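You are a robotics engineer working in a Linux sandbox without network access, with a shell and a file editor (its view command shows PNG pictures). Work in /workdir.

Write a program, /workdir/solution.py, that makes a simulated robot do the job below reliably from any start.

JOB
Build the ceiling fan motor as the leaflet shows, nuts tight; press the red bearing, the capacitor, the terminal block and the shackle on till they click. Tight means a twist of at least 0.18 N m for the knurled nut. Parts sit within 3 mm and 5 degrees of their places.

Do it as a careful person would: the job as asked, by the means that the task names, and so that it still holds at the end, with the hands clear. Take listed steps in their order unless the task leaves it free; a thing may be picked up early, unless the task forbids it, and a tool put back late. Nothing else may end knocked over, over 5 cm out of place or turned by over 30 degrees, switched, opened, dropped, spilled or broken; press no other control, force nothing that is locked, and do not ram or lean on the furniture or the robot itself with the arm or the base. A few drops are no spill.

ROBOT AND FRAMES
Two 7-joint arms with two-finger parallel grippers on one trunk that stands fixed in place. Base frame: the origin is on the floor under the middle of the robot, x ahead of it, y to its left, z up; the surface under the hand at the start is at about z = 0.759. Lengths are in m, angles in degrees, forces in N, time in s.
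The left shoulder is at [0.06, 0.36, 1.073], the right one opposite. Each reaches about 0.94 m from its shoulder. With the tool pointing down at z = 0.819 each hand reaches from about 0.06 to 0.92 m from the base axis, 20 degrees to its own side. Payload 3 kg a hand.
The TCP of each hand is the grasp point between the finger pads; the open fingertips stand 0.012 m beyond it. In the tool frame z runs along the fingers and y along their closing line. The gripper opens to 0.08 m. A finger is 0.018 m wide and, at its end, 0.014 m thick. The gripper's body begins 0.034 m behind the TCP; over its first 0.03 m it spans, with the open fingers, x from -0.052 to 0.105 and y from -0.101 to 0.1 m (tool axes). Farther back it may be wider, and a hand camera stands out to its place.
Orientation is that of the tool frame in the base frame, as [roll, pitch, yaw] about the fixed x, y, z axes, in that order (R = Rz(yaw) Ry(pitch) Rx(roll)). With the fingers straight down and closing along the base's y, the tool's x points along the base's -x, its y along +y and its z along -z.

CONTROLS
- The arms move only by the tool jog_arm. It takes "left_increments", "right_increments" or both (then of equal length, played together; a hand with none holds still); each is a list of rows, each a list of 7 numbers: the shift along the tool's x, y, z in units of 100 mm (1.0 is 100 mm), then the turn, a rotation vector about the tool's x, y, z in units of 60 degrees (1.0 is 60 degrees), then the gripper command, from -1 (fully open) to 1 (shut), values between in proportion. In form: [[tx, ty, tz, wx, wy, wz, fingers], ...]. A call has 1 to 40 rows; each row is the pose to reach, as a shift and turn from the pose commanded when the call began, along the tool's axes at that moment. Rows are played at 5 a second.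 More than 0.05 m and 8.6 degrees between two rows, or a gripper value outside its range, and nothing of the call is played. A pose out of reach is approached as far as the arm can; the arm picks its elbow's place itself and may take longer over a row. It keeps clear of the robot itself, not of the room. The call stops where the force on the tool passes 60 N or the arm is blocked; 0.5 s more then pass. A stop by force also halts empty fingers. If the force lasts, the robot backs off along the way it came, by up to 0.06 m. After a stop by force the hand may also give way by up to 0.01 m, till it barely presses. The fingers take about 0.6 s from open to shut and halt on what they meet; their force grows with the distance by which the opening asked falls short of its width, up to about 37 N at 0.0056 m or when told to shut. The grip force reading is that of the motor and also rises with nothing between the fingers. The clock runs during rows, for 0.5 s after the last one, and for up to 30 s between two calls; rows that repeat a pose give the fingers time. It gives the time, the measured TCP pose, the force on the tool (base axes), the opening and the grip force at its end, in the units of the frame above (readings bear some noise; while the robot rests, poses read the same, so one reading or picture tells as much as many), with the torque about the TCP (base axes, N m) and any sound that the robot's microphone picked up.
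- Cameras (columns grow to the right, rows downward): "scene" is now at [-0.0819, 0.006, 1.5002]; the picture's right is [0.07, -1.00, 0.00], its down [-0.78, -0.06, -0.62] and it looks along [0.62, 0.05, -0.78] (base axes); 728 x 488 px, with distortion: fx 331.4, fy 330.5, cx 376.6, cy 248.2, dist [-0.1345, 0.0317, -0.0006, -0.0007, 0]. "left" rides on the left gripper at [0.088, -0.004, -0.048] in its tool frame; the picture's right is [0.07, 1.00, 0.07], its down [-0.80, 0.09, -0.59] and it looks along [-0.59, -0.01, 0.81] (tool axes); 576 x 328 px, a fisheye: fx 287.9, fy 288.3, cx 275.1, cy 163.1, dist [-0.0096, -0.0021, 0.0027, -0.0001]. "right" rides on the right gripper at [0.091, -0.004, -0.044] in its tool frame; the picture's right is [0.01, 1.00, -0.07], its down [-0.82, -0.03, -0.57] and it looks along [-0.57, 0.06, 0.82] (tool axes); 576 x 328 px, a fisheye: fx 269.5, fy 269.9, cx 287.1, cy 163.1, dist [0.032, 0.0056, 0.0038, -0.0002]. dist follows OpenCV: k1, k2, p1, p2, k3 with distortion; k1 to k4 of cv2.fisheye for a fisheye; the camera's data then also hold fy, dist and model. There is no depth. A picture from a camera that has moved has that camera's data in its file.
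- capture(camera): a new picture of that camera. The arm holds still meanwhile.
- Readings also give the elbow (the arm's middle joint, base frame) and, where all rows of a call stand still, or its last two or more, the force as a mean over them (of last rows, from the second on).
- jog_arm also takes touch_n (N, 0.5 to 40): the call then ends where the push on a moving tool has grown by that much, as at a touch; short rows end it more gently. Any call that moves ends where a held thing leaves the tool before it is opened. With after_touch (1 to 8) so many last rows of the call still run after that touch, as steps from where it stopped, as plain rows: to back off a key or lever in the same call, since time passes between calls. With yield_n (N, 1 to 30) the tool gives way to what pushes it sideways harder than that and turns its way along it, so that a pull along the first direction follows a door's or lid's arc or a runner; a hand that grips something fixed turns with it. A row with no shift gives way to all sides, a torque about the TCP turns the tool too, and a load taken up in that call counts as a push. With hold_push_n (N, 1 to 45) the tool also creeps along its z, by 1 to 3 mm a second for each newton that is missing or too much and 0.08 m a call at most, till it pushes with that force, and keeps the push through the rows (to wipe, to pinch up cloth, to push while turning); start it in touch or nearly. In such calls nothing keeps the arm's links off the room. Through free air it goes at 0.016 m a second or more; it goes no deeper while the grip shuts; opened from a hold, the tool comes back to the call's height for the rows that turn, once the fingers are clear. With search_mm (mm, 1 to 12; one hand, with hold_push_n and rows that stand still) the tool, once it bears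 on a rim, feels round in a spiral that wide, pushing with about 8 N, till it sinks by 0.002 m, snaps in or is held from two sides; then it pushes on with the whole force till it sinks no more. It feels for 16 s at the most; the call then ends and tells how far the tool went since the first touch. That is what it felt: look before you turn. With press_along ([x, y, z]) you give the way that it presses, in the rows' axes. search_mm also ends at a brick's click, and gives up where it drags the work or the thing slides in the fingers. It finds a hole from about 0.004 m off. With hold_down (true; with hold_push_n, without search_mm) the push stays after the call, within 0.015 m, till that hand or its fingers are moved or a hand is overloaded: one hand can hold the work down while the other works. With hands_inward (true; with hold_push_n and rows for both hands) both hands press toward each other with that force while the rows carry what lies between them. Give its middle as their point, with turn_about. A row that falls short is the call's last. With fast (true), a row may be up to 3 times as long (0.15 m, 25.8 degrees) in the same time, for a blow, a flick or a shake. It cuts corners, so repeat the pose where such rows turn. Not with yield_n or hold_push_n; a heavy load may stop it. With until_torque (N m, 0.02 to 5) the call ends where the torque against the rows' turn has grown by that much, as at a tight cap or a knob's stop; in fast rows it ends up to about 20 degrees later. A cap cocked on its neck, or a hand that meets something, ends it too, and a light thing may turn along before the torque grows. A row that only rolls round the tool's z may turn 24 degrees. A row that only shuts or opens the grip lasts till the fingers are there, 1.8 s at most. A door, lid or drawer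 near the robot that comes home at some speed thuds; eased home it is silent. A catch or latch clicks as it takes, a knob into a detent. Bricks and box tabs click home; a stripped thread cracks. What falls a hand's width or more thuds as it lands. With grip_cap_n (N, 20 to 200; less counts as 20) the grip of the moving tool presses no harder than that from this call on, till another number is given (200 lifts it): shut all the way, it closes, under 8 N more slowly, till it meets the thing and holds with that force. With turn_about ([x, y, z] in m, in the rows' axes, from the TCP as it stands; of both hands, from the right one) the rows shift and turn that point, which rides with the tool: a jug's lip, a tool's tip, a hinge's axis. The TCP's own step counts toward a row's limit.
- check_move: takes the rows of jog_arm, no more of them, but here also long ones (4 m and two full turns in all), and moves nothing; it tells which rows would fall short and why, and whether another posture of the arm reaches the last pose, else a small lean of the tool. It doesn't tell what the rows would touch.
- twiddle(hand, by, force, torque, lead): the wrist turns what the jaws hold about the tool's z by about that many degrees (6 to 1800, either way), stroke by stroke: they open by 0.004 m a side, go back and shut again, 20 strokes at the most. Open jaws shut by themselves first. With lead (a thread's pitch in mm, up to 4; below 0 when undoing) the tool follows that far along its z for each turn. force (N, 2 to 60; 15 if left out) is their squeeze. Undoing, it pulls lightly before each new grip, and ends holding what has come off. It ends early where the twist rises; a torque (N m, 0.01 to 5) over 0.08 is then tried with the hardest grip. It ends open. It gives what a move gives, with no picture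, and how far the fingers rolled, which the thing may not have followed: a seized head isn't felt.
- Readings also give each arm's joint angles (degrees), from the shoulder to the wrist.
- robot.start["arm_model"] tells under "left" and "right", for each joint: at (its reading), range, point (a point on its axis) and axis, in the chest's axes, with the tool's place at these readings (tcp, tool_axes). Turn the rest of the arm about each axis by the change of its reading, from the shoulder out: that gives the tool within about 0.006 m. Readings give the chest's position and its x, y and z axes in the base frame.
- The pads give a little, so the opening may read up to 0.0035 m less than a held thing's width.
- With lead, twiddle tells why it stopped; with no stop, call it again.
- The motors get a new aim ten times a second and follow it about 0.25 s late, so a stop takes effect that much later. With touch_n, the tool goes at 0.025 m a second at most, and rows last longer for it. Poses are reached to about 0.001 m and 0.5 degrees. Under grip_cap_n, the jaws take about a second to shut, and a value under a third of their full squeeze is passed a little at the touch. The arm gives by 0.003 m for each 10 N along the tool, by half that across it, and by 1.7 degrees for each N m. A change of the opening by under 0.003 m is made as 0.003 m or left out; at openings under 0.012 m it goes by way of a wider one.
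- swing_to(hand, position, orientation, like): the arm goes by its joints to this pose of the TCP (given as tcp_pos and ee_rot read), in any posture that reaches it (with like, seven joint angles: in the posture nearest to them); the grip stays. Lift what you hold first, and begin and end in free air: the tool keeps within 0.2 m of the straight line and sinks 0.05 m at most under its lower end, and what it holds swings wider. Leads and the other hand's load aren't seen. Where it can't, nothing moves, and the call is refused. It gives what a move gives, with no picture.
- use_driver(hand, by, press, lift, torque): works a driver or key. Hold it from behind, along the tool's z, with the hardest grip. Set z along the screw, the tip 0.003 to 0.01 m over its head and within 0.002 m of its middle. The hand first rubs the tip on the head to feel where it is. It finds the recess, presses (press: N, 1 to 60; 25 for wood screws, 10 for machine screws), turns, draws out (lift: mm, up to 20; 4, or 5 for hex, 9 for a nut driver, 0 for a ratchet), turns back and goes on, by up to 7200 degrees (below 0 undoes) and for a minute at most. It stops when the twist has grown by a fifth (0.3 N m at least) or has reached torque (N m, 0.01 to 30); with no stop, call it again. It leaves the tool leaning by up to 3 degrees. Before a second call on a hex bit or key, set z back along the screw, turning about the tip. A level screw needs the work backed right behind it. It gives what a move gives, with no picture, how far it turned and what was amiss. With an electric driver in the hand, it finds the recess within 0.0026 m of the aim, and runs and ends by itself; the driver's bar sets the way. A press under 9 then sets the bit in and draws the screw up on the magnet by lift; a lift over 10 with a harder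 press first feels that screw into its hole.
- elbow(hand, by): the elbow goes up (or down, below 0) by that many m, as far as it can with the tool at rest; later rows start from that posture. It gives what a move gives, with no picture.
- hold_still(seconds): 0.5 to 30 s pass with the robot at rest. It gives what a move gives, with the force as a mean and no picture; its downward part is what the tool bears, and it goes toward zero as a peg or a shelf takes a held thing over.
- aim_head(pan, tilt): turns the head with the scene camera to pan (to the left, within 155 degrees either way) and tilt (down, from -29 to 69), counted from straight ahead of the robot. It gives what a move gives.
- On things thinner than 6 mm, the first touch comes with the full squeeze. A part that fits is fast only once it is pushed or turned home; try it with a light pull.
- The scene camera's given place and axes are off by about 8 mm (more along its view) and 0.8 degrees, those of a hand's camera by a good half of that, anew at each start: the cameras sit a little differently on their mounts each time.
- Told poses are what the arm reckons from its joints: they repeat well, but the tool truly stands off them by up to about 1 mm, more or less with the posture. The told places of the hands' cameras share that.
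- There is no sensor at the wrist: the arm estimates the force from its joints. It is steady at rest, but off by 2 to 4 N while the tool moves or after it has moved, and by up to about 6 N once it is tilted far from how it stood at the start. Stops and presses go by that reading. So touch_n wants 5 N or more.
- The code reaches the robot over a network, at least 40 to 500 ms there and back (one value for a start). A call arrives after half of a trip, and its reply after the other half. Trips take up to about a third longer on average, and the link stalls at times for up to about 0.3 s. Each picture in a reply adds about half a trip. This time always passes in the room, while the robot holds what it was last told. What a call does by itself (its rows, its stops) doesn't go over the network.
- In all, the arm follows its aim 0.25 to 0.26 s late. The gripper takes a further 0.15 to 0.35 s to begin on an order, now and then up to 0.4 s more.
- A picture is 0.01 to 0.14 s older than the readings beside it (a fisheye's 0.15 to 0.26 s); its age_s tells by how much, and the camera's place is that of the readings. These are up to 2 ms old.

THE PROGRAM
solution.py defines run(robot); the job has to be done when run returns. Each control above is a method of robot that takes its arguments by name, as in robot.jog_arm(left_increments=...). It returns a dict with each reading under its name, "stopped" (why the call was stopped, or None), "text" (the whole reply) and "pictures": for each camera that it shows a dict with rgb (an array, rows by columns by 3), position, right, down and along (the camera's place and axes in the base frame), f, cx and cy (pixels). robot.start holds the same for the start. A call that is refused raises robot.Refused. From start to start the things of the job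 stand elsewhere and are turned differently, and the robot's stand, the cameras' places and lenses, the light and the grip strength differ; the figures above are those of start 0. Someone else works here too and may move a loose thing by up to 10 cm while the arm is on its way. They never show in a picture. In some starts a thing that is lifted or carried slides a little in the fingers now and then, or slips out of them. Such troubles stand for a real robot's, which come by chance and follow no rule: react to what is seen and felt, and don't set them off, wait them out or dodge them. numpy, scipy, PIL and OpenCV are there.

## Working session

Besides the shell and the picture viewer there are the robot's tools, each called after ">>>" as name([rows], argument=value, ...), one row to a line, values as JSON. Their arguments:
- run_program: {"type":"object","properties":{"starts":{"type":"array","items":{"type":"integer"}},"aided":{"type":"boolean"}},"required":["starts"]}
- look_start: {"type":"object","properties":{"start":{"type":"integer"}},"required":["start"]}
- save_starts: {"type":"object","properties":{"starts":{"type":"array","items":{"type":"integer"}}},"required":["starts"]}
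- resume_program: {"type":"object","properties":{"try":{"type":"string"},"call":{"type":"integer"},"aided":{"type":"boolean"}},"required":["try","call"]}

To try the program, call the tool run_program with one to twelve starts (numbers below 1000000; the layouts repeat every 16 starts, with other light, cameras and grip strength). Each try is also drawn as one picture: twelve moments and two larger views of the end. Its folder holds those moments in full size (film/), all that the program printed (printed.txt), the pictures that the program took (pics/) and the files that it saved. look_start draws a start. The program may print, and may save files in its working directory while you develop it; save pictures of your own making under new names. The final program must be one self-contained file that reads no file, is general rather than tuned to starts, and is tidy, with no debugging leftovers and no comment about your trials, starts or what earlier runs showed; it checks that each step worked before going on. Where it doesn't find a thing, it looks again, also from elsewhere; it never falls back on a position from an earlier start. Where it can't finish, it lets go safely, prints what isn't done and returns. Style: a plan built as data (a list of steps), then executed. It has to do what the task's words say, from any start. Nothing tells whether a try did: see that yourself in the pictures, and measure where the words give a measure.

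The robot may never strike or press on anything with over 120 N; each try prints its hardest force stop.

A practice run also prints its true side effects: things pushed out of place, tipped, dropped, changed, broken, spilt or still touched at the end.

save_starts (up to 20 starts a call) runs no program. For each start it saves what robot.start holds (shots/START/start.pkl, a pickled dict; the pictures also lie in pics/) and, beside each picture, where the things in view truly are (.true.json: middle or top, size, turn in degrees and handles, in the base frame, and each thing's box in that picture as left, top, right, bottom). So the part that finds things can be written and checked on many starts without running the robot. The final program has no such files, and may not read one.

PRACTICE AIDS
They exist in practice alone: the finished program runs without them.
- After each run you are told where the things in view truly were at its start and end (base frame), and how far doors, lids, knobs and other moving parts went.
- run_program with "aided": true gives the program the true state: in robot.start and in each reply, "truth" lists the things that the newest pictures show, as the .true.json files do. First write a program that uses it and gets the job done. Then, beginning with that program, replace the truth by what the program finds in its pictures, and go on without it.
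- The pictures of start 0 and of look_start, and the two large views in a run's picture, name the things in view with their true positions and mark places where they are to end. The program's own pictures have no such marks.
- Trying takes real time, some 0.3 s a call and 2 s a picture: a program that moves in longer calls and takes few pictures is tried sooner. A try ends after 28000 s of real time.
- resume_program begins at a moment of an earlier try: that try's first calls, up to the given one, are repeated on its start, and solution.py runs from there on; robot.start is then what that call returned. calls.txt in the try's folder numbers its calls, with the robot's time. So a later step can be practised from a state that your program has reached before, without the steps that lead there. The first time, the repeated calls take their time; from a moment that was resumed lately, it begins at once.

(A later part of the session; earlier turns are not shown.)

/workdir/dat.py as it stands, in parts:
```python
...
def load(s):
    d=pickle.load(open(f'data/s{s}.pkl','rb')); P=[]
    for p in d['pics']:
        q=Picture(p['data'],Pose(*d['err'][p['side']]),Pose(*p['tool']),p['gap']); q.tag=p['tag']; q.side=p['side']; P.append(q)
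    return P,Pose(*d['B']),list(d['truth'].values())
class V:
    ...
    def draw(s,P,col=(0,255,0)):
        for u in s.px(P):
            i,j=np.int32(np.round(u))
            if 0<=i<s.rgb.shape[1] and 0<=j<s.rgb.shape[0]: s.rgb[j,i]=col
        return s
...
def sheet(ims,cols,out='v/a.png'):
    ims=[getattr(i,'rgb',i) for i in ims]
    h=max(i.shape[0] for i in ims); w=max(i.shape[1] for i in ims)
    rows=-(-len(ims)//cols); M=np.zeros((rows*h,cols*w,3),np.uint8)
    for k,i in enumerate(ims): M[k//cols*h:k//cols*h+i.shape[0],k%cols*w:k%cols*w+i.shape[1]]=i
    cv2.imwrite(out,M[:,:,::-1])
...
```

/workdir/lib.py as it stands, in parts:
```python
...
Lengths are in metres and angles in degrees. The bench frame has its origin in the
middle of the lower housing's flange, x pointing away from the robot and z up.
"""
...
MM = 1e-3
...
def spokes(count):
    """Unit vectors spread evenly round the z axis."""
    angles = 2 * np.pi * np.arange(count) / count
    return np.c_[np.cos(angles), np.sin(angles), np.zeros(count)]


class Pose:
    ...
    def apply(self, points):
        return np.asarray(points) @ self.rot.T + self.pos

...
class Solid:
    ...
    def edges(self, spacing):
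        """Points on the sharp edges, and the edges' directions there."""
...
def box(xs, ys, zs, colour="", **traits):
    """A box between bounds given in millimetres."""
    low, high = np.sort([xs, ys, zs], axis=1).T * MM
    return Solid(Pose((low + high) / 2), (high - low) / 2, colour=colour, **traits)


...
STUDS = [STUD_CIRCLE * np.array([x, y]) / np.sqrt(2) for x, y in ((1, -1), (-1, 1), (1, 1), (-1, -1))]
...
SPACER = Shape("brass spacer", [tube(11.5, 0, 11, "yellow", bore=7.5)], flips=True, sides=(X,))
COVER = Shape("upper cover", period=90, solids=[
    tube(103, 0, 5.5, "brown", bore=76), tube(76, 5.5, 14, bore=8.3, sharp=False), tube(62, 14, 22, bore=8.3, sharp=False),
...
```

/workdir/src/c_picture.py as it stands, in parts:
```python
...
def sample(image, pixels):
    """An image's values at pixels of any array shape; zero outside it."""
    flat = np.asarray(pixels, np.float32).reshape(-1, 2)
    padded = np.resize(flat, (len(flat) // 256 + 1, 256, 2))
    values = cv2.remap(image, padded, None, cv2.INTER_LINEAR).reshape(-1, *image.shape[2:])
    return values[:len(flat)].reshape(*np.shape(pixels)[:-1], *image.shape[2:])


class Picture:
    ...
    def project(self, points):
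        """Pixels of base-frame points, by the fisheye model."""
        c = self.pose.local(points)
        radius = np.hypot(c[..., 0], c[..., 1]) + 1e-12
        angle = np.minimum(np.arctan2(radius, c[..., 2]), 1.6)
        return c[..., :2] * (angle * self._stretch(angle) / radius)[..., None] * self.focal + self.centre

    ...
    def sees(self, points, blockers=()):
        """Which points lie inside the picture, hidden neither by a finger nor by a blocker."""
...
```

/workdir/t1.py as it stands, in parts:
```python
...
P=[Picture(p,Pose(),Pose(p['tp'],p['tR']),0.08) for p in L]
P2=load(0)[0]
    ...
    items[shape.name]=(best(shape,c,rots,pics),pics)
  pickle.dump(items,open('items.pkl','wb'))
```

View /workdir/v/a.png

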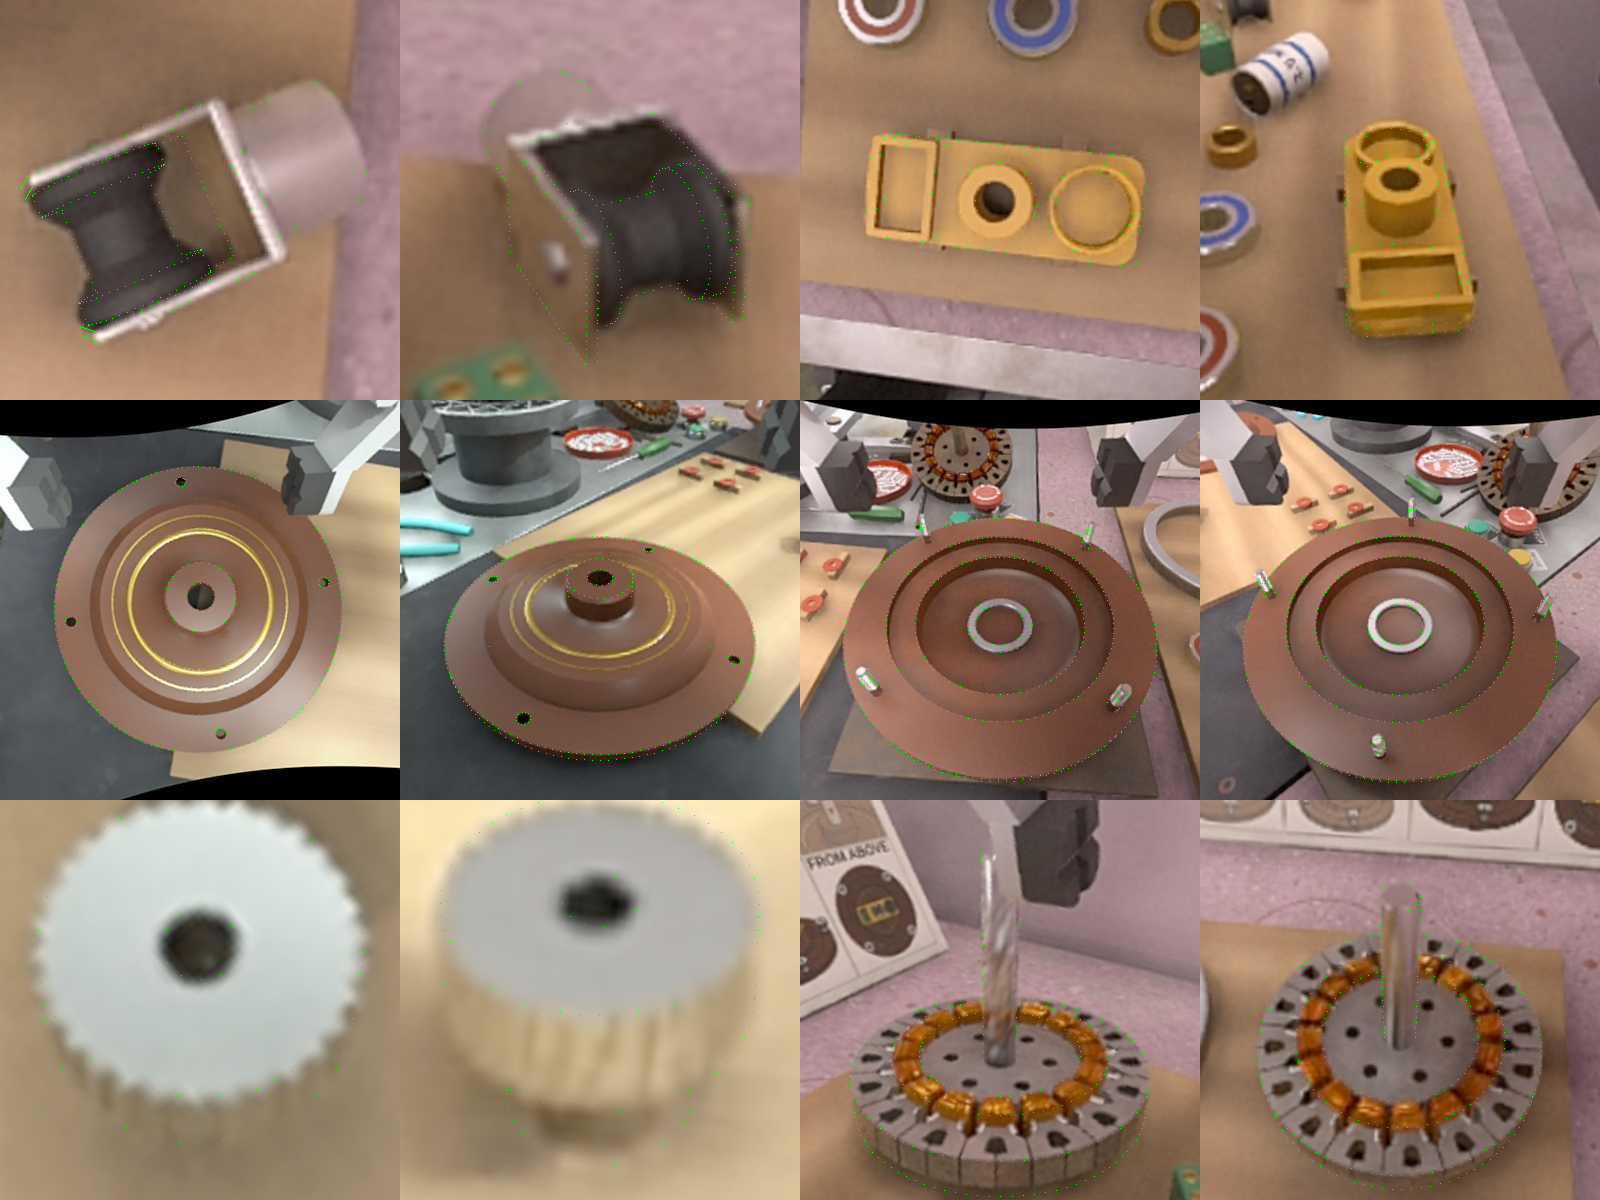

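```bash
cd /workdir; cat > t2.py <<'E'
from t1 import *
items=pickle.load(open('items.pkl','rb'))
def prof(name,c,z,rs,idx=None):
    pose,pics=items[name]; out=[]
    for p in pics if idx is None else [pics[i] for i in idx]:
        pts=pose.apply((np.r_[c,z]+rs[:,None,None]*spokes(48))*MM)
        if not p.sees(pts.reshape(-1,3)).all(): continue
        v=sample(p.rgb.astype(np.float32),p.project(pts)).mean(1); g=np.linalg.norm(np.gradient(v,axis=0),axis=1)
        pk=[i for i in range(3,len(g)-3) if g[i]==g[max(i-6,0):i+7].max() and g[i]>.25*g.max()]
        out.append([round(float((rs[max(i-4,0):i+5]*g[max(i-4,0):i+5]**4).sum()/(g[max(i-4,0):i+5]**4).sum()),2) for i in pk])
    print(name,out)
prof('washer',[0,0],2,np.arange(1,11,.1)); prof('nut',[0,0],23,np.arange(1,15,.1))
for s in STUDS[:2]: prof('upper cover',s,5.5,np.arange(1,7,.1))
prof('upper cover',[0,0],37.6,np.arange(5,24,.1)); prof('carrier',[0,0],20.8,np.arange(5,18,.1)); prof('carrier',[35.3,0],10.3,np.arange(10,20,.1)); prof('lower housing',[0,0],-19.4,np.arange(15,26,.1),[0,1,2,5,7])
pose,pics=items['lower housing']; ims=[]
for p in P2[:8]:
  for s in STUDS:
    c=pose.apply(np.r_[s,11]*MM)
    if np.linalg.norm(c-p.pose.pos)<.175 and p.sees(c[None])[0] and len(ims)<8:
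      v=V(p,c,.016,330,1.3)
      for z in (0,21): v.draw(pose.apply((np.r_[s,z]+3*spokes(80))*MM))
      ims.append(v)
pose,pics=items['upper cover']
v=V(pics[3],pose.apply([0,0,.03]),.04,330,1.4)
for z in (37.6,30,24): v.draw(pose.apply((z*Z+21*spokes(200))*MM))
ims.append(v)
pose,pics=items['carrier']
v=V(P[39],pose.apply([-.03,0,.01]),.032,330,1.)
for a,b,c in ((-45,-26,16.5),(-48,-23,19.5)):
  v.draw(pose.apply(box((a,b),(-c,c),(10.2,10.2)).edges(.0007)[0]),(0,0,255))
ims.append(v)
sheet(ims,5)
E
python3 t2.py
```

```text
washer [[2.98, 9.1], [1.6, 4.63, 7.62, 9.62], [2.31, 8.72], [3.49, 8.77], [2.4, 4.03, 9.43]]
nut [[3.04], [3.18, 12.69], [3.02, 12.61], [2.98]]
upper cover [[3.29], [3.61], [3.11], [3.18]]
upper cover [[2.53, 3.68], [1.71, 3.6], [1.39, 3.66], [3.4]]
upper cover [[8.36], [8.31, 20.99], [8.26, 21.22], [8.12]]
carrier [[7.42, 13.21], [7.06, 12.68], [7.32, 13.2], [7.13, 13.31], [7.28, 13.37]]
carrier [[14.02, 16.7], [12.81, 14.94, 16.58], [14.36, 16.11, 17.33], [14.16, 17.36], [11.63, 14.05, 16.87]]
lower housing [[18.06, 23.91], [17.95, 24.05], [18.58, 23.76], [18.67, 23.7], [17.75, 23.75]]
```

View /workdir/v/a.png

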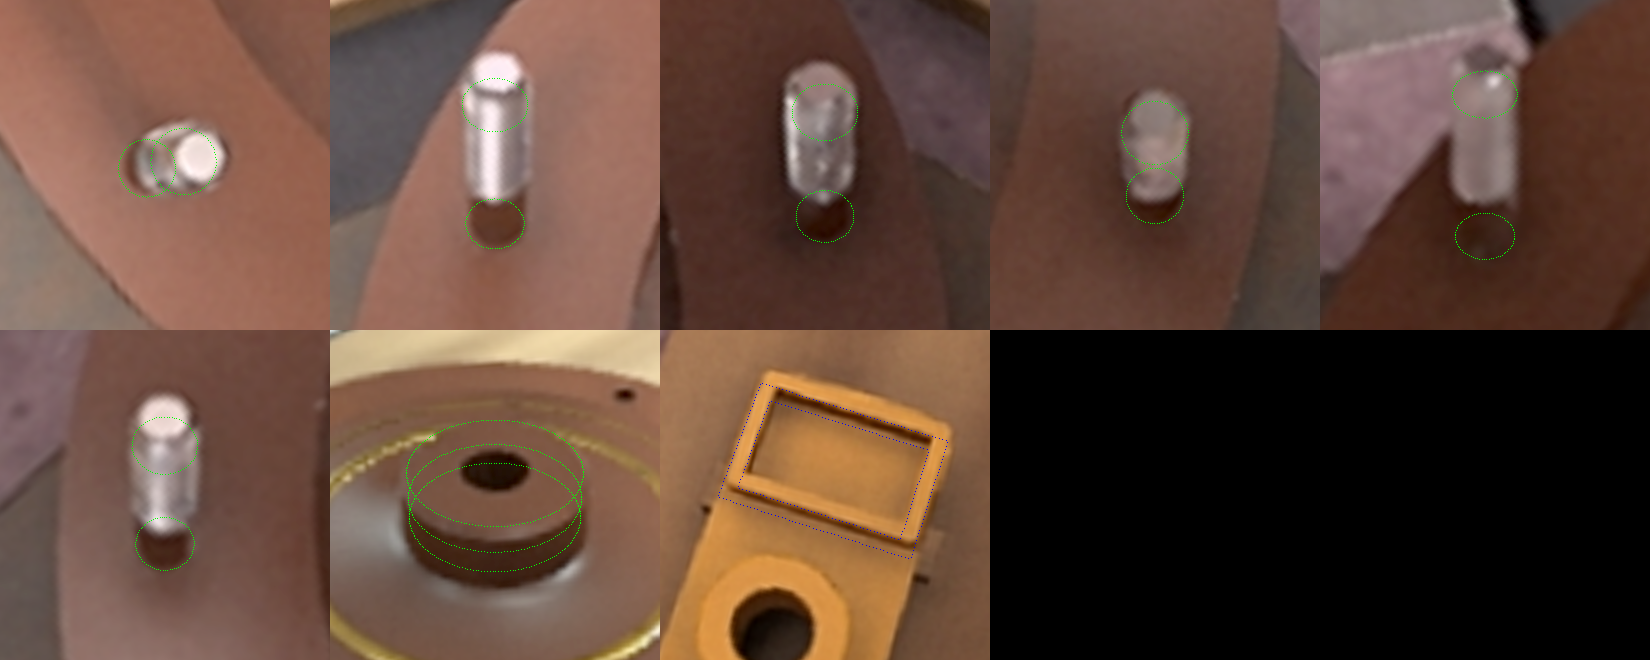

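```bash
cd /workdir && ls && cat build.sh && wc -l src/*
```

```text
build.sh
cal0.py
dat.py
data
dims.py
geo.py
items.pkl
lib.py
meas0.py
mont.py
pics
prep.py
runs
shots
solution.py
src
start0
t1.py
t2.py
v
v0.pkl
zoom.py
cd /workdir; cat src/a_head.py src/b_model.py src/b_parts.py src/c_picture.py src/d_*.py src/e_arm.py $(ls src/[f-m]_*.py 2>/dev/null) > lib.py
  107 src/a_head.py
  194 src/b_model.py
   51 src/b_parts.py
   26 src/base0.py
  157 src/c_picture.py
   83 src/d_vision.py
  126 src/e_arm.py
   33 src/survey.py
  777 total
```

```bash
cd /workdir && cat src/a_head.py src/b_model.py src/b_parts.py
```

```text
"""Builds the ceiling fan motor in the order of its leaflet.

Both hand cameras are calibrated on the spot. Every part is then found by fitting a
small solid model of it to the pictures, taken with a grasp that clears its neighbours,
stood upright if need be, put in its place by sight and touch, and checked there.

Lengths are in metres and angles in degrees. The bench frame has its origin in the
middle of the lower housing's flange, x pointing away from the robot and z up.
"""
import itertools
from dataclasses import dataclass, field
from functools import cached_property

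import cv2
import numpy as np
from scipy.ndimage import maximum_filter
from scipy.optimize import least_squares
from scipy.spatial.transform import Rotation

MM = 1e-3
X, Y, Z = np.eye(3)


class Trouble(Exception):
    """An action did not work; its step may be tried again."""


# ------------------------------------------------------------------------- geometry

def unit(v):
    return v / (np.linalg.norm(v, axis=-1, keepdims=True) + 1e-12)


def turn(axis, degrees):
    """Matrix of a turn about a unit axis."""
    return cv2.Rodrigues(np.asarray(axis, float) * np.radians(degrees))[0]


def turn_vector(rot):
    """Axis times angle of a rotation matrix."""
    return Rotation.from_matrix(rot).as_rotvec(degrees=True)


def angle_between(a, b):
    return np.degrees(np.arctan2(np.linalg.norm(np.cross(a, b)), np.dot(a, b)))


def turn_onto(a, b):
    """The shortest turn that takes direction a to direction b."""
    return turn(unit(np.cross(a, b)), angle_between(a, b))


def wrap(angle, period=360.0):
    return (angle + period / 2) % period - period / 2


def heading(v):
    return np.degrees(np.arctan2(v[1], v[0]))


def spokes(count):
    """Unit vectors spread evenly round the z axis."""
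    angles = 2 * np.pi * np.arange(count) / count
    return np.c_[np.cos(angles), np.sin(angles), np.zeros(count)]


class Pose:
    """A rigid transform."""

    def __init__(self, pos=(0, 0, 0), rot=None):
        self.pos = np.array(pos, float)
        self.rot = np.eye(3) if rot is None else np.array(rot, float)

    def __matmul__(self, other):
        return Pose(self.apply(other.pos), self.rot @ other.rot)

    def inverse(self):
        return Pose(-self.pos @ self.rot, self.rot.T)

    def apply(self, points):
        return np.asarray(points) @ self.rot.T + self.pos

    def local(self, points):
        return (np.asarray(points) - self.pos) @ self.rot

    def shifted(self, by):
        return Pose(self.pos + by, self.rot)

    def turned(self, rot):
        return Pose(self.pos, rot @ self.rot)

    def at_height(self, z):
        return self.shifted((z - self.pos[2]) * Z)

    @property
    def axis(self):
        return self.rot[:, 2]

    @property
    def tilt(self):
        return angle_between(self.axis, Z)

    @property
    def yaw(self):
        return heading(self.rot[:, 0])


# ------------------------------------------------------------------------- solids

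@dataclass(eq=False)
class Solid:
    """A box, or a cylinder along its own z. Paint is seen but takes up no room."""
    pose: Pose
    half: np.ndarray
    round: bool = False
    bore: float = 0.0
    colour: str = ""
    paint: bool = False
    sharp: bool = True

    def moved(self, pose):
        return Solid(pose @ self.pose, self.half, self.round, self.bore)

    def edges(self, spacing):
        """Points on the sharp edges, and the edges' directions there."""
        points, tangents = [], []
        if self.round:
            for radius, z in itertools.product({self.half[0], self.bore} - {0}, {-self.half[2], self.half[2]}):
                out = spokes(max(12, int(2 * np.pi * radius / spacing)))
                points.append(out * radius + z * Z)
                tangents.append(np.cross(Z, out))
        else:
            for axis, a, b in itertools.product(range(3), (-1, 1), (-1, 1)):
                count = int(2 * self.half[axis] / spacing) if self.half[axis] > 2 * MM else 0
                along = (2 * np.arange(count) + 1) / max(count, 1) - 1
                points.append(np.roll(np.c_[along, np.full(count, a), np.full(count, b)], axis, 1) * self.half)
                tangents.append(np.tile(np.eye(3)[axis], (count, 1)))
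        return self.pose.apply(np.vstack(points)), np.vstack(tangents) @ self.pose.rot.T

    def outline(self, eye, spacing):
        """Points on a cylinder's two side lines as seen from eye, and their direction."""
        seen = self.pose.local(eye)
        spread = np.arccos(min(1.0, self.half[0] / (np.hypot(*seen[:2]) + 1e-9)))
        angles = np.arctan2(seen[1], seen[0]) + np.array([-spread, spread])
        count = int(2 * self.half[2] / spacing) if spread > 0.8 else 0
        heights = ((2 * np.arange(count) + 1) / max(count, 1) - 1) * self.half[2]
        sides = np.c_[np.cos(angles), np.sin(angles), np.zeros(2)] * self.half[0]
        points = (sides[:, None] + heights[:, None] * Z).reshape(-1, 3)
        return self.pose.apply(points), np.tile(self.pose.axis, (len(points), 1))

    def surface(self, spacing, inset=0.0):
        """Points spread over the outer faces, that far from their edges."""
        def spread(low, high):
            if high - low <= 2 * inset:
                return np.array([(low + high) / 2])
            return np.linspace(low + inset, high - inset, int(np.ceil((high - low - 2 * inset) / spacing)) + 1)

        if self.round:
            radius, _, height = self.half
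            rings = [(r, z) for r in spread(self.bore, radius) for z in {-height, height}]
            rings += [(radius, z) for z in spread(-height, height) if height]
            return self.pose.apply(np.vstack([spokes(int(2 * np.pi * r / spacing) + 2) * r + z * Z for r, z in rings]))
        faces = []
        for axis in range(3):
            ticks = [(-h, h) if k == axis else spread(-h, h) for k, h in enumerate(self.half)]
            faces.append(np.stack(np.meshgrid(*ticks), -1).reshape(-1, 3))
        return self.pose.apply(np.vstack(faces))

    def distance(self, points):
        """How far points are outside the solid; below zero inside it."""
        p = self.pose.local(points)
        if self.round:
            radius = np.hypot(p[..., 0], p[..., 1])
            radial = np.maximum(radius - self.half[0], self.bore - radius if self.bore else -1)
            out = np.stack([radial, np.abs(p[..., 2]) - self.half[2]], -1)
        else:
            out = np.abs(p) - self.half
        return np.linalg.norm(np.maximum(out, 0), axis=-1) + np.minimum(out.max(-1), 0)

    def hides(self, points, eye, margin=-0.15 * MM):
        """Which points the solid, grown by margin, hides from eye."""
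        start = self.pose.local(points)
        ray = self.pose.local(eye) - start + 1e-12
        half = self.half + margin
        first = 2 if self.round else 0
        one, other = ((side * half - start)[..., first:] / ray[..., first:] for side in (-1, 1))
        enter, leave = np.maximum(np.minimum(one, other).max(-1), 0), np.minimum(np.maximum(one, other).min(-1), 1)
        if not self.round:
            return enter < leave
        a, b, c = ((u[..., :2] * v[..., :2]).sum(-1) for u, v in ((ray, ray), (ray, start), (start, start)))
        root = np.sqrt(np.maximum(b * b - a * (c - half[0] ** 2), 0))
        enter, leave = np.maximum(enter, (-b - root) / a), np.minimum(leave, (-b + root) / a)
        widest = np.maximum(*(a * t * t + 2 * b * t + c for t in (enter, leave)))
        return (enter < leave) & (widest > (self.bore - margin) ** 2 * bool(self.bore))


def tube(radius, low, high, colour="", bore=0.0, at=(0, 0), **traits):
    """An upright cylinder, given in millimetres."""
    return Solid(Pose(np.array([*at, (low + high) / 2]) * MM), np.array([radius, radius, (high - low) / 2]) * MM,
                 True, bore * MM, colour, **traits)


def roller(radius, low, high, z, colour="", **traits):
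    """A cylinder along x, given in millimetres."""
    solid = tube(radius, low, high, colour, **traits)
    solid.pose = Pose(z * MM * Z, turn(Y, 90)) @ solid.pose
    return solid


def disc(radius, z, colour="", **traits):
    """A round mark on a level face, given in millimetres."""
    return tube(radius, z, z, colour, paint=True, **traits)


def box(xs, ys, zs, colour="", **traits):
    """A box between bounds given in millimetres."""
    low, high = np.sort([xs, ys, zs], axis=1).T * MM
    return Solid(Pose((low + high) / 2), (high - low) / 2, colour=colour, **traits)


def thinned(points, most):
    """At most that many of the points, evenly drawn."""
    return points[np.unique((np.arange(most) * 0.618034 % 1 * len(points)).astype(int))] if len(points) > most else points


@dataclass(eq=False)
class Shape:
    """What a kind of part looks like. Its origin is under its middle, with z up as it is fitted.

    period: the turn about z after which it looks the same (0 if it is round).
    flips: whether it is the same upside down.
    sides: its other directions that may point up while it lies on the bench.
    """
    name: str
    solids: list
    period: float = 0.0
    flips: bool = False
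    sides: tuple = ()

    @cached_property
    def body(self):
        return [s for s in self.solids if not s.paint]

    @cached_property
    def skin(self):
        return np.vstack([s.surface(max(4 * MM, s.half[0] / 10)) for s in self.body])

    @cached_property
    def height(self):
        return self.skin[:, 2].max()

    @cached_property
    def radius(self):
        return np.linalg.norm(self.skin[:, :2], axis=1).max()

    @cached_property
    def middle(self):
        return self.height / 2 * Z

    @cached_property
    def spacing(self):
        return np.clip(self.radius / 14, 1.5 * MM, 4 * MM)

    @cached_property
    def sharp_edges(self):
        """Edge points and directions, without those that lie flush in a face or inside the body."""
        kept = []
        for solid in self.solids:
            if solid.sharp:
                points, tangents = solid.edges(self.spacing)
                across = unit(np.cross(tangents, [0.36, 0.48, 0.8]))
                probes = points + 0.2 * MM * np.tensordot(spokes(16)[:, :2], [across, np.cross(tangents, across)], 1)
                filled = np.any([s.distance(probes) < 0 for s in self.body], axis=0).mean(0)
                kept.append(np.c_[points, tangents][filled < (0.6 if solid.paint else 0.4)])
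        return np.vstack(kept)

    @cached_property
    def patches(self):
        """Surface points by colour."""
        patches = {}
        for k, solid in enumerate(self.solids):
            if solid.colour:
                points = solid.surface(1.5 * self.spacing, inset=1.6 * MM)
                for other in self.body:
                    points = points[other.distance(points) > -0.1 * MM]
                for other in self.solids[k + 1:]:
                    points = points[other.distance(points) > 1 * MM]
                patches[solid.colour] = np.vstack([patches.get(solid.colour, np.empty((0, 3))), points])
        return {colour: thinned(points, 90) for colour, points in patches.items()}

    def seen_from(self, eye):
        """The edges and the coloured points that are not hidden from eye by the part itself."""
        outlines = [np.hstack(s.outline(eye, self.spacing)) for s in self.body if s.round and s.sharp]
        groups = [np.vstack([self.sharp_edges, *outlines]), *self.patches.values()]
        points = np.vstack([g[:, :3] for g in groups])
        hidden = np.any([s.hides(points, eye) for s in self.body], axis=0)
        hidden = np.split(hidden, np.cumsum([len(g) for g in groups])[:-1])
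        edges, *patches = (g[~h] for g, h in zip(groups, hidden))
        return edges, {c: p for c, p in zip(self.patches, patches) if len(p)}


# ------------------------------------------------------------------------- the parts

STUD_CIRCLE = 92.0
STUDS = [STUD_CIRCLE * np.array([x, y]) / np.sqrt(2) for x, y in ((1, -1), (-1, 1), (1, 1), (-1, -1))]


def bearing(colour):
    seals = [disc(14.35, z, colour, bore=10.3) for z in (0, 10)]
    return Shape(f"{colour} bearing", [tube(17.5, 0, 10, bore=7.4), *seals], flips=True, sides=(X,))


HOUSING = Shape("lower housing", period=90, solids=[
    tube(103, -7, 0, "brown", bore=76.5), tube(80, -28, -7, bore=59, sharp=False), disc(59, -7),
    tube(80, -46, -28, sharp=False), tube(23.75, -28, -19.5, "grey", bore=18.1),
    *(tube(3, 0, 17, at=stud) for stud in STUDS)])
RED_BEARING, BLUE_BEARING = bearing("red"), bearing("blue")
ROTOR = Shape("rotor ring", [tube(76, 0, 16, bore=64.5), disc(76, 16, "grey", bore=64.5, sharp=False)], flips=True)
STATOR = Shape("stator", sides=(X,), solids=[
    tube(63.3, 14, 30), tube(46, 30, 36, "copper", bore=34.5), tube(7, 0, 119)])
SPACER = Shape("brass spacer", [tube(11.5, 0, 11, "yellow", bore=7.5)], flips=True, sides=(X,))
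COVER = Shape("upper cover", period=90, solids=[
    tube(103, 0, 5.5, "brown", bore=76), tube(76, 5.5, 14, bore=8.3, sharp=False), tube(62, 14, 22, bore=8.3, sharp=False),
    tube(21, 22, 38, "brown", bore=8.3), *(disc(3.8, 5.5, at=stud) for stud in STUDS)])
WASHER = Shape("washer", [tube(9, 0, 2, "red", bore=3.6)], flips=True)
NUT = Shape("nut", sides=(X, -Z), solids=[
    tube(8, 0, 12), tube(12.8, 12, 23), disc(12.8, 23, "grey", sharp=False), disc(3, 23, "black"), disc(3, 0, "black")])
COLLAR = Shape("collar", [tube(16, 0, 14, "black", bore=7.5)], flips=True, sides=(X,))
CARRIER = Shape("carrier", period=360, solids=[
    box((-54, 54), (-21, 21), (0, 4), "yellow"), tube(14, 4, 21, "yellow", bore=7.5),
    tube(17, 4, 10, "yellow", bore=14, at=(35, 0)),
    box((-48, -45), (-19, 19), (4, 10)), box((-26, -23), (-19, 19), (4, 10)),
    box((-45, -26), (-19, -16.5), (4, 10)), box((-45, -26), (16.5, 19), (4, 10))])
BLOCK = Shape("terminal block", period=180, sides=(X, Y, -Z), solids=[
    box((-9, 9), (-16, 16), (0, 18), "green"),
    *(disc(2.8, 18, "yellow", at=(x, y), sharp=False) for x in (-4.5, 4.5) for y in (-10, 0, 10))])
CAPACITOR = Shape("capacitor", sides=(X, -Z), solids=[
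    tube(13.5, 0, 46, "white"), tube(13.5, 13, 16, "blue", paint=True), tube(13.5, 35, 38, "blue", paint=True),
    disc(12, 46)])
SHACKLE = Shape("shackle", period=180, sides=(Y, X, -Z), solids=[
    tube(11.5, 0, 20), box((-14.5, 14.5), (-12.5, 12.5), (20, 22.5)),
    box((-14.5, -12.5), (-12.5, 12.5), (22.5, 54)), box((12.5, 14.5), (-12.5, 12.5), (22.5, 54)),
    roller(8, -8, 8, 42, "black"), roller(11.5, -12, -8, 42, "black"), roller(11.5, 8, 12, 42, "black")])


def finger_solids(gap):
    """Both fingers at an opening, in the tool frame."""
    inner = gap / 2 / MM
    links = (((-9, 9), (0, 14), (-6, 12)), ((-10, 10), (7, 20), (-15, -6)), ((-11, 11), (9, 26), (-34, -15)))
    return [box(xs, side * (inner + np.array(ys)), zs) for side in (-1, 1) for xs, ys, zs in links]
```

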